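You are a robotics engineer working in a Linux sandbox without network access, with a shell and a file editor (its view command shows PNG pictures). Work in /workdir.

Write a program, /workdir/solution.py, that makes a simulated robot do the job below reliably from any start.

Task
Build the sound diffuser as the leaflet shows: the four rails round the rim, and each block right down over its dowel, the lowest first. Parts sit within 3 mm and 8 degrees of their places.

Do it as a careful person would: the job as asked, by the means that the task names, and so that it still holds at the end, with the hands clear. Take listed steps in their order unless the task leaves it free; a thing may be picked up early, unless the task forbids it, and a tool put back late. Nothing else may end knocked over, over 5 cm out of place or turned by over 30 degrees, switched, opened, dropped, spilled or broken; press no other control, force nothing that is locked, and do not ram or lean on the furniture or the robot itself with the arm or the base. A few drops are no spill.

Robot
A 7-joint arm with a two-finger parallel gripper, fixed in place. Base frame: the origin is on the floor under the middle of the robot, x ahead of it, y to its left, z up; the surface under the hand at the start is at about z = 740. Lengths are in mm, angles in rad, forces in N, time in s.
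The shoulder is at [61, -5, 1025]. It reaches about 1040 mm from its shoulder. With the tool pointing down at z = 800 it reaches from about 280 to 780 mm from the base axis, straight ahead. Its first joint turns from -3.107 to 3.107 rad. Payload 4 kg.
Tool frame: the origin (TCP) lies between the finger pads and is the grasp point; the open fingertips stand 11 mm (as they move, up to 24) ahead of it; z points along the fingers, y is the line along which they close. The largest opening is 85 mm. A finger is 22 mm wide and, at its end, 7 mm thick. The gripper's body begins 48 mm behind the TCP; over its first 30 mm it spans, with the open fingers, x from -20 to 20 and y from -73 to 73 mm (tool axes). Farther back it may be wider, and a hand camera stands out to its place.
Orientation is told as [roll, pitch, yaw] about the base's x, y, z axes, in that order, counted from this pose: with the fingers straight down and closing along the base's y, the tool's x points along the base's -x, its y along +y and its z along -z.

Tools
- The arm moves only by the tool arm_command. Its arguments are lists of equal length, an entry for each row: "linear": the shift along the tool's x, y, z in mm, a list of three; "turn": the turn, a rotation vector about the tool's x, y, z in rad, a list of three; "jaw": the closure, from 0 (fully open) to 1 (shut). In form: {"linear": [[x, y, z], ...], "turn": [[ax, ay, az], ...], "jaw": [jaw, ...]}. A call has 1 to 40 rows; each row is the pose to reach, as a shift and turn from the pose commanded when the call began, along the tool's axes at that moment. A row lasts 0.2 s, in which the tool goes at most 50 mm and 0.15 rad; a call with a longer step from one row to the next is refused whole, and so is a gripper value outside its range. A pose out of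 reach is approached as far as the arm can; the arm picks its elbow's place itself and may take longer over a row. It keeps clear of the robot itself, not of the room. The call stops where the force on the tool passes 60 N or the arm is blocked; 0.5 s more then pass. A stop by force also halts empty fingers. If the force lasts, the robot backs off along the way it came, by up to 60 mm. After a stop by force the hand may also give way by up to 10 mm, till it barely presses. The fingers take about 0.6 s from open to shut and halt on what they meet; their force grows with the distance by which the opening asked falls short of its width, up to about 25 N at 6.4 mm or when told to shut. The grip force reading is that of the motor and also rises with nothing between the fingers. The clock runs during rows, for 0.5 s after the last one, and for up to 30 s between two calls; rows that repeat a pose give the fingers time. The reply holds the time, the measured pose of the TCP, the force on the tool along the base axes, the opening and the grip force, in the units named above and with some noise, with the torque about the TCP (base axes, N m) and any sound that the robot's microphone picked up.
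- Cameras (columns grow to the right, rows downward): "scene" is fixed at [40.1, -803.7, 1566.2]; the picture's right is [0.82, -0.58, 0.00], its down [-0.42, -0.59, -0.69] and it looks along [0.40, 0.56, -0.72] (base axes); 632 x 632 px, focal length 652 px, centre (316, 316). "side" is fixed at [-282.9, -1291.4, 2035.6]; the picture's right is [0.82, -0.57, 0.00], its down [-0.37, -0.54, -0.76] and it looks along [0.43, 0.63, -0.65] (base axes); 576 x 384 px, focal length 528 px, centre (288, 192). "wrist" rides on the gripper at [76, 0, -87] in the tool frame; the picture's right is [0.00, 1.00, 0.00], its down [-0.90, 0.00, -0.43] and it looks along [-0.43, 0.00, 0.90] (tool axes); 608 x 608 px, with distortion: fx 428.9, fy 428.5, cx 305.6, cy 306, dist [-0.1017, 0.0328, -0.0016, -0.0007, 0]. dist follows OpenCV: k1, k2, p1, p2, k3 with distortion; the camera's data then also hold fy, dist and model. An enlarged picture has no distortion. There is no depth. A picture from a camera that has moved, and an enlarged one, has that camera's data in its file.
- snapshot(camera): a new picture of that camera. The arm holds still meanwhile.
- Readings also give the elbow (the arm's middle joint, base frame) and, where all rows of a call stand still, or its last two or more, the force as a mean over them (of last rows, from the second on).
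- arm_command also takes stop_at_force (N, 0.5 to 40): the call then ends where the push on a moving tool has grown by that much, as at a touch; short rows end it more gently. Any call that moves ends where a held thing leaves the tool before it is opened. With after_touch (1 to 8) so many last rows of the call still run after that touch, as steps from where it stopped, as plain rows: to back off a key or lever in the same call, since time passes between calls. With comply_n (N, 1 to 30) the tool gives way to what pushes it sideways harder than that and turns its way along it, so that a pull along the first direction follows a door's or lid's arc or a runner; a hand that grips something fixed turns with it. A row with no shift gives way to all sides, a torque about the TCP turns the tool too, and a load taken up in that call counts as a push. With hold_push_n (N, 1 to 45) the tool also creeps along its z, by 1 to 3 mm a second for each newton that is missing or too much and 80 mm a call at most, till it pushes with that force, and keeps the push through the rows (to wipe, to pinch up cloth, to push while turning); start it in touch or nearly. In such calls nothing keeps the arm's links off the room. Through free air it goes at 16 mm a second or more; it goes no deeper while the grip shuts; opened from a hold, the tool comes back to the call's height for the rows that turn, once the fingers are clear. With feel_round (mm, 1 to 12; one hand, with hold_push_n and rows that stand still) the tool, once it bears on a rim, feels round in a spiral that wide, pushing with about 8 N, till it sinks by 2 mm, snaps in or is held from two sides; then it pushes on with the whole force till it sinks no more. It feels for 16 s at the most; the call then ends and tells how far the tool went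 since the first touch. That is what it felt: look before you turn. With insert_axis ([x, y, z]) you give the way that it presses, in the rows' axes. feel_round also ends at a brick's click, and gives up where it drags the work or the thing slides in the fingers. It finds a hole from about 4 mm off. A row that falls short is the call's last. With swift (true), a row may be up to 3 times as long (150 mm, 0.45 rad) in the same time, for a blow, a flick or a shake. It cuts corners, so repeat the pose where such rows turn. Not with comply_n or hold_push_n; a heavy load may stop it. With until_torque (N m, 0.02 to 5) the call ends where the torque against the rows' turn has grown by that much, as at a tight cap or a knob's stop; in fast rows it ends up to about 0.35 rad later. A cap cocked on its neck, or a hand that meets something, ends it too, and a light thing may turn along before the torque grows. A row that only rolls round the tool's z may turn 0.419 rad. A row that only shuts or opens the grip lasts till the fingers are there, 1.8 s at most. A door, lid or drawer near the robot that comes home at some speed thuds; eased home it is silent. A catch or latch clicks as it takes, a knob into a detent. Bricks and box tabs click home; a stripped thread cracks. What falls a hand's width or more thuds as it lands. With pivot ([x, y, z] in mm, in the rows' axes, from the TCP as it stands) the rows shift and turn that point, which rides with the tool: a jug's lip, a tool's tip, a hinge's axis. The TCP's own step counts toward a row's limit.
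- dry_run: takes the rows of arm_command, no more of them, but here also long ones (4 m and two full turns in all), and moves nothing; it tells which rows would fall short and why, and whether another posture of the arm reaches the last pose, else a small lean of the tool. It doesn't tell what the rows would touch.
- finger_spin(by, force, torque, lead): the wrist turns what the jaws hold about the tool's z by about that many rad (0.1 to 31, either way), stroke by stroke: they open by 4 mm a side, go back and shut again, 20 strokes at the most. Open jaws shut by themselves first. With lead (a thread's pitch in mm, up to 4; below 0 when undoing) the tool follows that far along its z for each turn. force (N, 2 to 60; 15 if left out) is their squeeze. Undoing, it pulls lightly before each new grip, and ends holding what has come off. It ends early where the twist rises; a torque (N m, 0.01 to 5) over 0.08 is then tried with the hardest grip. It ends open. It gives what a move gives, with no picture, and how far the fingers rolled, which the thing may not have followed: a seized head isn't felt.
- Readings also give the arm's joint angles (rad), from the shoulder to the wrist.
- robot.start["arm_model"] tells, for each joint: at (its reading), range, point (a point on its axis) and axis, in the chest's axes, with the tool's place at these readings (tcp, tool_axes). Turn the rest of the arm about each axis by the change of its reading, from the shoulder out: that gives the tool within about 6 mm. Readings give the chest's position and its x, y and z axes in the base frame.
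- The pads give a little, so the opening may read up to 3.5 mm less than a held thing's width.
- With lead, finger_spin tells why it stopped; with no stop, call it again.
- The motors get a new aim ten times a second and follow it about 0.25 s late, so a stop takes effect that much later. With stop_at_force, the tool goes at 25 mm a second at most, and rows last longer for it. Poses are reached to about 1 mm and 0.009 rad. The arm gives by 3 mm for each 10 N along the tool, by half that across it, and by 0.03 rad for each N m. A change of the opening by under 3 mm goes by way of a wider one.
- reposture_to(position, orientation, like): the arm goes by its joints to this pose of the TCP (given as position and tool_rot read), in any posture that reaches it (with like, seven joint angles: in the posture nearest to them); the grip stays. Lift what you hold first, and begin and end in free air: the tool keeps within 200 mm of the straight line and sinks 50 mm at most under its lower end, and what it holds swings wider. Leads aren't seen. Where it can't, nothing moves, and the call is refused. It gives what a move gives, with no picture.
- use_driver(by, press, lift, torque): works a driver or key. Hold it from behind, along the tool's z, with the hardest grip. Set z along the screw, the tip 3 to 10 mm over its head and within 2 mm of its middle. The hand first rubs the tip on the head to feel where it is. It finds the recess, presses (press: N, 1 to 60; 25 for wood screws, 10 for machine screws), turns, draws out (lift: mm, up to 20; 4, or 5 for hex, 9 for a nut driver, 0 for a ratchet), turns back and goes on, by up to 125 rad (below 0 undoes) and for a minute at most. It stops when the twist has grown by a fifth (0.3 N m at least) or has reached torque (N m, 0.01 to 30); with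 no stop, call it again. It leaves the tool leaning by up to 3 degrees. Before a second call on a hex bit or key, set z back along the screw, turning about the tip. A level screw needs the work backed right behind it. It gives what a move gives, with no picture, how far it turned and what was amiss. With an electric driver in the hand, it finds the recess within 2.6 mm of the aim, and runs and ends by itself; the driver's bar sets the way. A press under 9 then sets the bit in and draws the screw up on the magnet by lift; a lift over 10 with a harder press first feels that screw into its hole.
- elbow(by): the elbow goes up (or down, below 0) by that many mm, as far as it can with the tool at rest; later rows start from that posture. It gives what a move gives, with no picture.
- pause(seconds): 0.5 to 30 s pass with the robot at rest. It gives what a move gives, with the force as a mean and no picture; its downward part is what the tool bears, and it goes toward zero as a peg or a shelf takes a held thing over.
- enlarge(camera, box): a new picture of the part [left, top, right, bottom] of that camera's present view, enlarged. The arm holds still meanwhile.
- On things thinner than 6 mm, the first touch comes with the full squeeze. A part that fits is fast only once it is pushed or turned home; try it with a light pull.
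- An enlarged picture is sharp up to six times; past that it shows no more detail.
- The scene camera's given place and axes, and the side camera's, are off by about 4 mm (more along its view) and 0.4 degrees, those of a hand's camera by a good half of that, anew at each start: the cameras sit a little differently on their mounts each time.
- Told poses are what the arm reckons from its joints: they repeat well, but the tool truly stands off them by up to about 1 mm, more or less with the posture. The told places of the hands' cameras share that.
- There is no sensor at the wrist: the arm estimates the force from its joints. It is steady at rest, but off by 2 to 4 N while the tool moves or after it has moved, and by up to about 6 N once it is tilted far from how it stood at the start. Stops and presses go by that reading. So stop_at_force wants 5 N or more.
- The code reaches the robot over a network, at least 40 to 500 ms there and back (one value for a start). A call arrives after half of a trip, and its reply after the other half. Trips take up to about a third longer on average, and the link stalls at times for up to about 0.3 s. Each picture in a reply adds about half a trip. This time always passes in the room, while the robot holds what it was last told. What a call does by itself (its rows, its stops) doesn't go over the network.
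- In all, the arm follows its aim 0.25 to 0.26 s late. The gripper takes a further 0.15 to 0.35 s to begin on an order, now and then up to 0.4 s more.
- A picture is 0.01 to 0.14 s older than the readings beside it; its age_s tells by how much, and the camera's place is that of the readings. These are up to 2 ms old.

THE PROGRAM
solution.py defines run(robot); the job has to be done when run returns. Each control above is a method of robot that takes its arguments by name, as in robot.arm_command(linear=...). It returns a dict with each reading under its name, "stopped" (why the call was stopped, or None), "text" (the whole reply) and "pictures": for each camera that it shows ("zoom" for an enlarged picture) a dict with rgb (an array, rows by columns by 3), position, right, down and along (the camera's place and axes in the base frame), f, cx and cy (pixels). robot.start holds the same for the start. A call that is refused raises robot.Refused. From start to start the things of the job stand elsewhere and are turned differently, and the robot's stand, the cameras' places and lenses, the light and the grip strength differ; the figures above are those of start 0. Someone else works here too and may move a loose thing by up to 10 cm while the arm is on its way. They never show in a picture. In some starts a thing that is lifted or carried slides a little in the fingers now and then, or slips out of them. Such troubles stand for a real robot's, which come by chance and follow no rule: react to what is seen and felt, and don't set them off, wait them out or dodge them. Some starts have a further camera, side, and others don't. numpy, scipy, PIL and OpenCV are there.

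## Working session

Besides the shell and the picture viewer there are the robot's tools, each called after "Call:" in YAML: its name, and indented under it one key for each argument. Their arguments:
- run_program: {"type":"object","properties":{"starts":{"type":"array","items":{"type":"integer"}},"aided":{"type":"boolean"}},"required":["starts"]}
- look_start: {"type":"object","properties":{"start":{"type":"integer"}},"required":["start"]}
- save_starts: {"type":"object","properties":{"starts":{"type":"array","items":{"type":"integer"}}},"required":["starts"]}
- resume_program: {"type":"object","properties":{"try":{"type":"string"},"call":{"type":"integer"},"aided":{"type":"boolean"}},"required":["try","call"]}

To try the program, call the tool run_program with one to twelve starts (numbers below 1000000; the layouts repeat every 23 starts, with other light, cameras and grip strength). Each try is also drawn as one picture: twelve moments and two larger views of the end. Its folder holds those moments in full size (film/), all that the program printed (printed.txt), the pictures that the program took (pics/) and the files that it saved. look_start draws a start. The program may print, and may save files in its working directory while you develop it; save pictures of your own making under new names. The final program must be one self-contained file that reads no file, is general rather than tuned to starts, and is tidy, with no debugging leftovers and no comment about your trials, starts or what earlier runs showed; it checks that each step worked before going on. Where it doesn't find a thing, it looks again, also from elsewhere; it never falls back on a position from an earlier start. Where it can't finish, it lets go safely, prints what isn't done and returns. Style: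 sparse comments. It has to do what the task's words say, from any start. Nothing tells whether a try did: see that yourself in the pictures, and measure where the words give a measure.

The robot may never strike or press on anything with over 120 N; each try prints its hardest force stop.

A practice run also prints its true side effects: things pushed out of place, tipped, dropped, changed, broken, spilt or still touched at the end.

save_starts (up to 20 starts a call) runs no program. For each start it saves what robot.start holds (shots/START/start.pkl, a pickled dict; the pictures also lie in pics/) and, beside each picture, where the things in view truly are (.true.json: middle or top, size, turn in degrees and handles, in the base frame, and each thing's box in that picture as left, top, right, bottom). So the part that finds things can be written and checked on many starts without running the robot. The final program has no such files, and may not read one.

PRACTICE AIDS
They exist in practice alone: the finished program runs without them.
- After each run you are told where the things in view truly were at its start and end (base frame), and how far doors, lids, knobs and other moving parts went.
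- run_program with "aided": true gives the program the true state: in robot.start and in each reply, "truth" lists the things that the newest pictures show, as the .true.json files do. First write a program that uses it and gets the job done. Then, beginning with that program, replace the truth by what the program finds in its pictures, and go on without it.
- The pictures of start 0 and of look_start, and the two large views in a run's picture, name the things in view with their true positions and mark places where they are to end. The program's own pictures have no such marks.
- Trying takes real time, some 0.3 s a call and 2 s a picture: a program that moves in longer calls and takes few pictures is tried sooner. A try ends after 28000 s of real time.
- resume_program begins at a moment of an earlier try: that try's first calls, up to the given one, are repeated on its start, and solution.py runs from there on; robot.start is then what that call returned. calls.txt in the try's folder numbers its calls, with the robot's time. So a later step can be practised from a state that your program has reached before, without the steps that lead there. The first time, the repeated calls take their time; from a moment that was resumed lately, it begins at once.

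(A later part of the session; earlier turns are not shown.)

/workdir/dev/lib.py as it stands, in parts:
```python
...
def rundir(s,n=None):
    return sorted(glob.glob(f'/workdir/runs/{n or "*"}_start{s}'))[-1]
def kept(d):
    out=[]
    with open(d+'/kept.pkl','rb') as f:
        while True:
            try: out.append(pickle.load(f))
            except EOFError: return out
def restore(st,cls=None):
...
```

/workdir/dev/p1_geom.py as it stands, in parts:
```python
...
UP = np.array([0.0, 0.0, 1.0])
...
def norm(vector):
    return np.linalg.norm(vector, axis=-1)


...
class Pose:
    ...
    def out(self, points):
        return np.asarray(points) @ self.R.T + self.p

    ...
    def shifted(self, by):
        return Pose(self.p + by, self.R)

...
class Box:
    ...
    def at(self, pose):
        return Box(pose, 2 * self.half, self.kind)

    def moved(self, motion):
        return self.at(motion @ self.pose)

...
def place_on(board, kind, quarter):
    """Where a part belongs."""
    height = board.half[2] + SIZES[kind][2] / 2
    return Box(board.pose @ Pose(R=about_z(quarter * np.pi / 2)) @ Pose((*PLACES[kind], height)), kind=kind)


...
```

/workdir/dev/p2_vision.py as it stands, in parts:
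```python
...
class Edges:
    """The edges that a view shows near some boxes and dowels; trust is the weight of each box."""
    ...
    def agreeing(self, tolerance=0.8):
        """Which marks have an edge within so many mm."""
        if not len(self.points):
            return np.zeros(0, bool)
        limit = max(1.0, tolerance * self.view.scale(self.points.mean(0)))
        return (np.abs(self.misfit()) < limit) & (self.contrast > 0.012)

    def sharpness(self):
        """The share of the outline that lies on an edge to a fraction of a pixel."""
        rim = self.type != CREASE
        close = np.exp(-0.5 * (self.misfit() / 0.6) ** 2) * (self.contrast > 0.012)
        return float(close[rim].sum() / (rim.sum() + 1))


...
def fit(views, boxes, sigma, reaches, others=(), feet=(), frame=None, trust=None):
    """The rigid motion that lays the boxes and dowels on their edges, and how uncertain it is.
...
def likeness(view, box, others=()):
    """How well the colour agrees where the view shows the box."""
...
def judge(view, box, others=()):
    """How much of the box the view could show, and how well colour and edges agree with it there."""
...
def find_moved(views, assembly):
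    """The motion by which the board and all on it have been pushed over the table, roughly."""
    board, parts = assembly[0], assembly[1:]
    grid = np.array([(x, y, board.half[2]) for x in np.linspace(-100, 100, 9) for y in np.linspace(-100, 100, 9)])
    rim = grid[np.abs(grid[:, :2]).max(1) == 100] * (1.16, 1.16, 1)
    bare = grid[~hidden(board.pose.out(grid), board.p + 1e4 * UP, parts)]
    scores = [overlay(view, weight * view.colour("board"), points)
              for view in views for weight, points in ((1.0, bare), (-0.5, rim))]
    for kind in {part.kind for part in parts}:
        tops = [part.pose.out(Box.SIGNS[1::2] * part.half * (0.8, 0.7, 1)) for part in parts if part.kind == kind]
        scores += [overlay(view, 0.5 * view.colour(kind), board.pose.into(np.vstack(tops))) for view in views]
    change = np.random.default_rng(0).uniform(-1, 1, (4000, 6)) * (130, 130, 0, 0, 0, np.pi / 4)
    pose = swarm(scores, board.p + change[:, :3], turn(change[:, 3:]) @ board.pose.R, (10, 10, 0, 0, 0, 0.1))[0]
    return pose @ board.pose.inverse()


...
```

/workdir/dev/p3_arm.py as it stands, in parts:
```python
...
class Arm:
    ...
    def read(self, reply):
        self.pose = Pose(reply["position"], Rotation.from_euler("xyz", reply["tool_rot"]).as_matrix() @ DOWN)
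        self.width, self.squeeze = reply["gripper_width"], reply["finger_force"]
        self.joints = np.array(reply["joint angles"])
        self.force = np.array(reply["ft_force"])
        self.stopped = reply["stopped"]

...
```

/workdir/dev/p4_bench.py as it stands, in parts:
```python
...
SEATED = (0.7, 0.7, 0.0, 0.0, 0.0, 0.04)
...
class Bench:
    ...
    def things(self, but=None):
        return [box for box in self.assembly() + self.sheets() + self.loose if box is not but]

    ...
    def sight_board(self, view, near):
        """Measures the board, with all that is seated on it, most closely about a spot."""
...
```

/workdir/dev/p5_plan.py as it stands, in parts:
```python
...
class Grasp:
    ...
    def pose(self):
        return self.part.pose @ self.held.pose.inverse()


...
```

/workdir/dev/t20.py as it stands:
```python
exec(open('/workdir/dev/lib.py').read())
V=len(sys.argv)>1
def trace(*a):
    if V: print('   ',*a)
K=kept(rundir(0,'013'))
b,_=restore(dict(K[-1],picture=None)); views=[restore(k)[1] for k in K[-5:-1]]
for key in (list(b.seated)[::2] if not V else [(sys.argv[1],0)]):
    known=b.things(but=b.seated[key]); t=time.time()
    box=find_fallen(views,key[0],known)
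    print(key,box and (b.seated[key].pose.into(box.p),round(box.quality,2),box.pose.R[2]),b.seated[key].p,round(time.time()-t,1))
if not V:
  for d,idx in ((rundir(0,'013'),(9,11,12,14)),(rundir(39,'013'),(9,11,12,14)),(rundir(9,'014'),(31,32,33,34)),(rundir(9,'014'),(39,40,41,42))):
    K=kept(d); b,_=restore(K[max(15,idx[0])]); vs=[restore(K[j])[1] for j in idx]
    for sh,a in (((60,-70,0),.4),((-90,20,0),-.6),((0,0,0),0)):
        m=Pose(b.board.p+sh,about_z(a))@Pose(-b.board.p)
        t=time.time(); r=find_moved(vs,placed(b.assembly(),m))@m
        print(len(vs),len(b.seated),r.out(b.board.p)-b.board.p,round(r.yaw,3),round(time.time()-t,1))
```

View /workdir/view/m1.png

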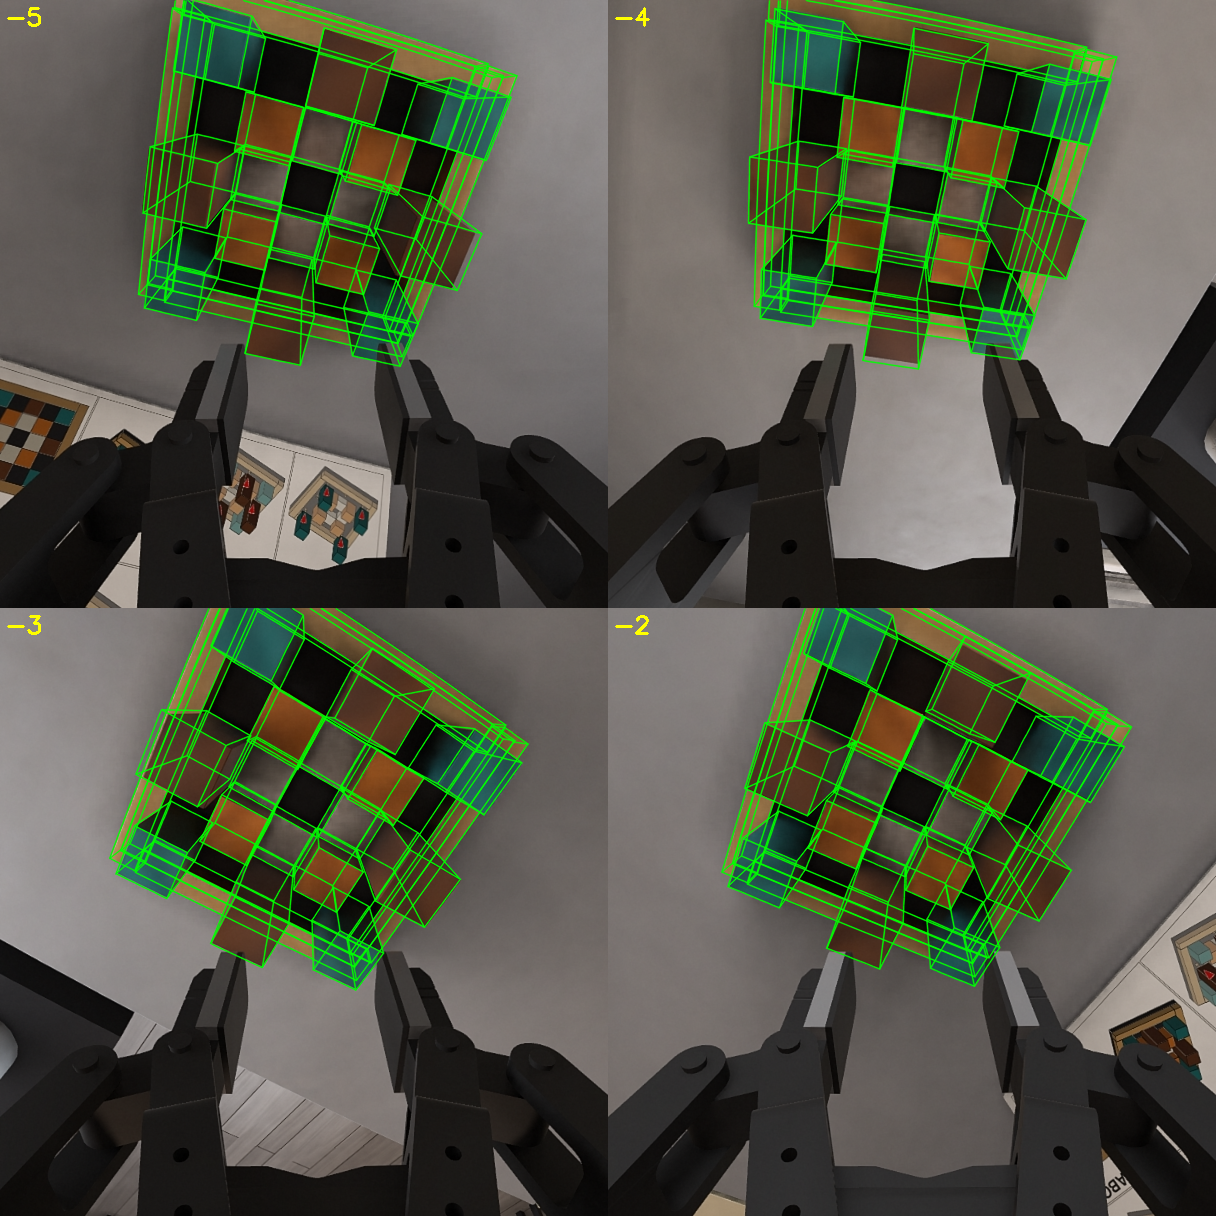

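```bash
cd /workdir; python3 - <<'E'
p='dev/p2_vision.py'; s=open(p).read()
s=s.replace('''for x in np.linspace(-100, 100, 9) for y in np.linspace(-100, 100, 9)])
    rim = grid[np.abs(grid[:, :2]).max(1) == 100] * (1.16, 1.16, 1)''','''for x in np.linspace(-105, 105, 9) for y in np.linspace(-105, 105, 9)])
    rim = grid[np.abs(grid[:, :2]).max(1) == 105] * (1.06, 1.06, 1)''')
s=s.replace("((1.0, bare), (-0.5, rim))","((1.0, bare), (-0.7, rim))")
open(p,'w').write(s)
E
python3 dev/t20.py | tail -12
cat > dev/t21.py <<'E'
exec(open('/workdir/dev/lib.py').read())
# statistics of the seated check in the end views, right and lifted
K=kept(rundir(0,'013'))
b,_=restore(dict(K[-1],picture=None)); views=[restore(k)[1] for k in K[-5:-1]]
b.seated={k:place_on(b.board,*k) for k in b.seated}
R={k:[] for k in b.seated}
for v in views:
    b.sight_board(v,b.board.p)
    for key in b.seated:
        o=b.things(but=b.seated[key]); out=[]
        for dz in (0,-8):
            pl=place_on(b.board,*key); pl=pl.at(pl.pose.shifted(dz*UP))
            part=pl.moved(fit([v],[pl],SEATED,(2.5,1.2,.8),o)[0]); seen,ag=judge(v,part,o); e=Edges(v,[part],(),o,1.0)
            out.append('%.1f %.2f %.2f %.2f %.1f'%(seen,likeness(v,part,o),e.agreeing().mean() if len(e.points) else 0,e.sharpness(),norm(part.p-pl.p)))
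        R[key].append(' / '.join(out))
for k,r in R.items(): print('%-6s'%k[0],' | '.join(r))
E
python3 dev/t21.py
```

```text
4 0 [ 0.2  -0.04  0.  ] -0.478 1.2
4 0 [ 0.24 -0.08  0.  ] -0.475 1.0
4 0 [ 0.4  -0.01  0.  ] -0.475 1.4
4 0 [ 0.18 -0.83  0.  ] -0.001 1.7
4 0 [ 0.3  -0.95 -0.  ] -0.002 0.9
4 0 [ 0.26 -0.89  0.  ] -0.001 1.1
4 0 [-0.16  0.01  0.  ] -0.008 1.0
4 0 [-0.08 -0.12  0.  ] -0.007 1.1
4 0 [-0.19  0.09  0.  ] -0.011 0.9
4 0 [-0.15 -0.35  0.  ] 0.005 0.9
4 0 [ 0.01 -0.47  0.  ] 0.003 1.5
4 0 [-0.03 -0.47  0.  ] 0.003 0.9
rail   0.3 0.95 0.96 0.86 0.0 / 0.3 0.90 0.25 0.01 0.1 | 0.4 0.96 0.94 0.86 0.0 / 0.4 0.98 1.00 0.93 2.6 | 0.4 1.00 1.00 0.85 0.1 / 0.4 1.00 0.97 0.91 1.4 | 0.3 0.93 1.00 0.89 0.3 / 0.3 0.91 0.47 0.29 0.2
rail   0.4 0.93 1.00 0.87 0.1 / 0.4 0.94 0.96 0.93 2.3 | 0.7 0.98 1.00 0.95 0.1 / 0.6 1.00 0.92 0.84 1.4 | 0.3 0.94 0.96 0.83 0.1 / 0.3 0.90 0.29 0.18 0.3 | 0.3 0.84 1.00 0.89 0.1 / 0.3 0.75 0.75 0.39 0.5
rail   0.6 0.97 1.00 0.96 0.4 / 0.6 0.99 0.94 0.88 1.4 | 0.4 0.92 1.00 0.87 0.4 / 0.3 0.90 0.59 0.37 0.8 | 0.3 0.84 1.00 0.82 0.2 / 0.3 0.80 0.13 0.00 0.2 | 0.4 0.93 1.00 0.95 0.1 / 0.4 0.94 1.00 0.94 2.1
rail   0.3 0.83 1.00 0.90 0.3 / 0.3 0.74 0.81 0.55 1.0 | 0.3 0.67 1.00 0.90 0.2 / 0.3 0.56 0.71 0.47 0.1 | 0.4 0.94 1.00 0.94 0.2 / 0.4 0.94 0.97 0.90 2.4 | 0.5 0.95 1.00 0.95 0.0 / 0.5 0.97 0.94 0.88 1.6
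white  1.0 1.00 1.00 0.81 0.6 / 1.0 1.00 0.85 0.23 1.5 | 0.7 1.00 1.00 0.73 0.7 / 0.7 1.00 1.00 0.75 0.8 | 1.0 1.00 1.00 0.89 0.8 / 1.0 1.00 1.00 0.72 0.8 | 0.8 1.00 1.00 0.90 0.6 / 0.7 1.00 0.40 0.03 1.4
white  0.7 1.00 1.00 0.74 0.9 / 0.7 1.00 0.67 0.59 0.5 | 1.0 1.00 1.00 0.63 0.4 / 1.0 1.00 1.00 0.88 1.3 | 0.8 1.00 1.00 0.85 0.4 / 0.9 0.99 1.00 0.27 1.8 | 1.0 1.00 1.00 0.86 0.3 / 1.0 0.99 1.00 0.78 2.2
white  0.8 1.00 1.00 0.92 0.2 / 0.7 1.00 0.90 0.38 1.6 | 1.0 1.00 0.96 0.80 0.3 / 1.0 1.00 0.50 0.58 0.2 | 0.7 1.00 1.00 0.91 0.2 / 0.9 1.00 0.91 0.46 1.1 | 1.0 1.00 1.00 0.71 0.2 / 1.0 1.00 0.60 0.48 1.1
white  1.0 1.00 1.00 0.68 0.4 / 1.0 1.00 0.55 0.47 0.8 | 0.8 1.00 1.00 0.90 0.2 / 0.7 1.00 1.00 0.75 1.8 | 1.0 1.00 1.00 0.91 0.7 / 0.9 1.00 0.71 0.71 0.4 | 0.7 1.00 1.00 0.89 0.5 / 0.9 0.89 1.00 0.66 1.3
orange 0.9 1.00 1.00 0.90 0.5 / 0.8 1.00 0.44 0.53 0.5 | 1.0 1.00 1.00 0.91 0.5 / 1.0 1.00 1.00 0.90 1.8 | 0.9 1.00 1.00 0.92 0.4 / 0.9 1.00 0.55 0.64 1.9 | 0.8 1.00 1.00 0.91 0.3 / 0.8 1.00 0.89 0.48 2.9
orange 0.8 1.00 1.00 0.92 0.4 / 0.8 0.96 0.47 0.32 2.1 | 0.9 1.00 0.91 0.72 0.3 / 0.8 0.91 0.62 0.50 1.6 | 1.0 1.00 0.96 0.76 0.3 / 1.0 1.00 1.00 0.60 0.5 | 0.9 0.99 1.00 0.92 0.2 / 0.9 1.00 0.75 0.60 2.4
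orange 1.0 1.00 1.00 0.79 0.4 / 1.0 1.00 1.00 0.84 1.1 | 0.9 1.00 1.00 0.87 0.5 / 1.0 0.99 0.80 0.88 2.2 | 0.8 1.00 1.00 0.89 0.3 / 0.8 1.00 0.29 0.38 2.0 | 0.9 1.00 0.95 0.81 0.2 / 0.9 1.00 0.86 0.68 2.6
orange 0.9 1.00 0.89 0.75 0.7 / 1.0 1.00 1.00 0.87 1.9 | 0.8 0.98 1.00 0.85 0.3 / 0.8 0.96 0.42 0.32 1.5 | 0.9 1.00 1.00 0.91 0.3 / 0.8 0.96 0.60 0.44 0.3 | 1.0 1.00 0.85 0.71 0.2 / 1.0 1.00 1.00 0.62 0.7
teal   0.9 0.91 0.97 0.92 0.3 / 0.9 0.91 0.40 0.37 0.3 | 1.0 0.94 1.00 0.92 0.2 / 1.0 0.99 0.50 0.60 2.2 | 1.0 0.91 0.97 0.84 0.4 / 0.9 0.94 0.35 0.31 1.9 | 0.8 0.85 0.96 0.87 0.4 / 0.8 0.83 0.55 0.56 0.2
teal   0.8 0.80 1.00 0.87 0.1 / 0.7 0.79 0.45 0.65 0.2 | 0.9 0.83 0.97 0.93 0.2 / 0.9 0.85 0.42 0.39 0.1 | 0.8 0.83 1.00 0.92 0.4 / 0.8 0.88 0.91 0.51 1.0 | 1.0 0.98 0.91 0.80 0.5 / 0.9 1.00 0.71 0.55 1.9
teal   1.0 0.98 1.00 0.90 0.2 / 1.0 0.99 0.76 0.58 2.5 | 1.0 0.78 0.97 0.81 0.1 / 0.9 0.79 0.42 0.42 0.2 | 0.9 0.80 1.00 0.87 0.3 / 0.8 0.78 0.57 0.49 0.3 | 1.0 0.91 0.97 0.91 0.6 / 0.9 0.91 0.36 0.38 0.4
teal   1.0 0.80 1.00 0.81 0.2 / 0.9 0.81 0.54 0.39 0.5 | 0.8 0.61 0.96 0.91 0.2 / 0.7 0.61 0.55 0.75 0.3 | 1.0 0.60 1.00 0.91 0.1 / 0.9 0.57 0.41 0.30 1.3 | 0.9 0.79 1.00 0.92 0.2 / 0.8 0.83 0.91 0.46 1.7
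brown  0.9 1.00 1.00 0.87 0.4 / 0.8 1.00 0.50 0.50 0.3 | 0.9 0.92 1.00 0.94 0.2 / 0.9 0.91 0.39 0.45 0.2 | 1.0 0.98 0.97 0.92 0.4 / 1.0 1.00 0.81 0.76 2.5 | 0.9 0.96 0.97 0.90 0.6 / 0.8 0.96 0.37 0.42 0.3
brown  0.9 0.95 1.00 0.92 0.3 / 0.9 0.95 0.59 0.23 1.5 | 1.0 1.00 1.00 0.94 0.4 / 1.0 1.00 0.75 0.61 0.9 | 0.9 0.90 1.00 0.91 0.1 / 0.8 0.90 0.45 0.47 0.9 | 0.8 0.99 0.93 0.85 0.5 / 0.8 0.99 0.64 0.67 0.5
brown  0.9 0.96 1.00 0.93 0.3 / 0.9 0.96 0.41 0.49 1.0 | 0.9 1.00 1.00 0.93 0.4 / 0.8 1.00 0.46 0.53 0.6 | 0.9 0.78 1.00 0.92 0.5 / 0.9 0.80 0.79 0.39 2.5 | 1.0 0.99 1.00 0.93 0.5 / 1.0 1.00 0.77 0.65 1.5
brown  1.0 1.00 0.92 0.81 0.4 / 1.0 1.00 0.75 0.61 0.9 | 0.9 0.84 1.00 0.94 0.4 / 0.8 0.84 0.37 0.42 0.3 | 0.8 0.98 1.00 0.92 0.3 / 0.8 0.98 0.64 0.69 0.4 | 0.9 0.93 1.00 0.94 0.2 / 0.9 0.93 0.73 0.43 2.6
```

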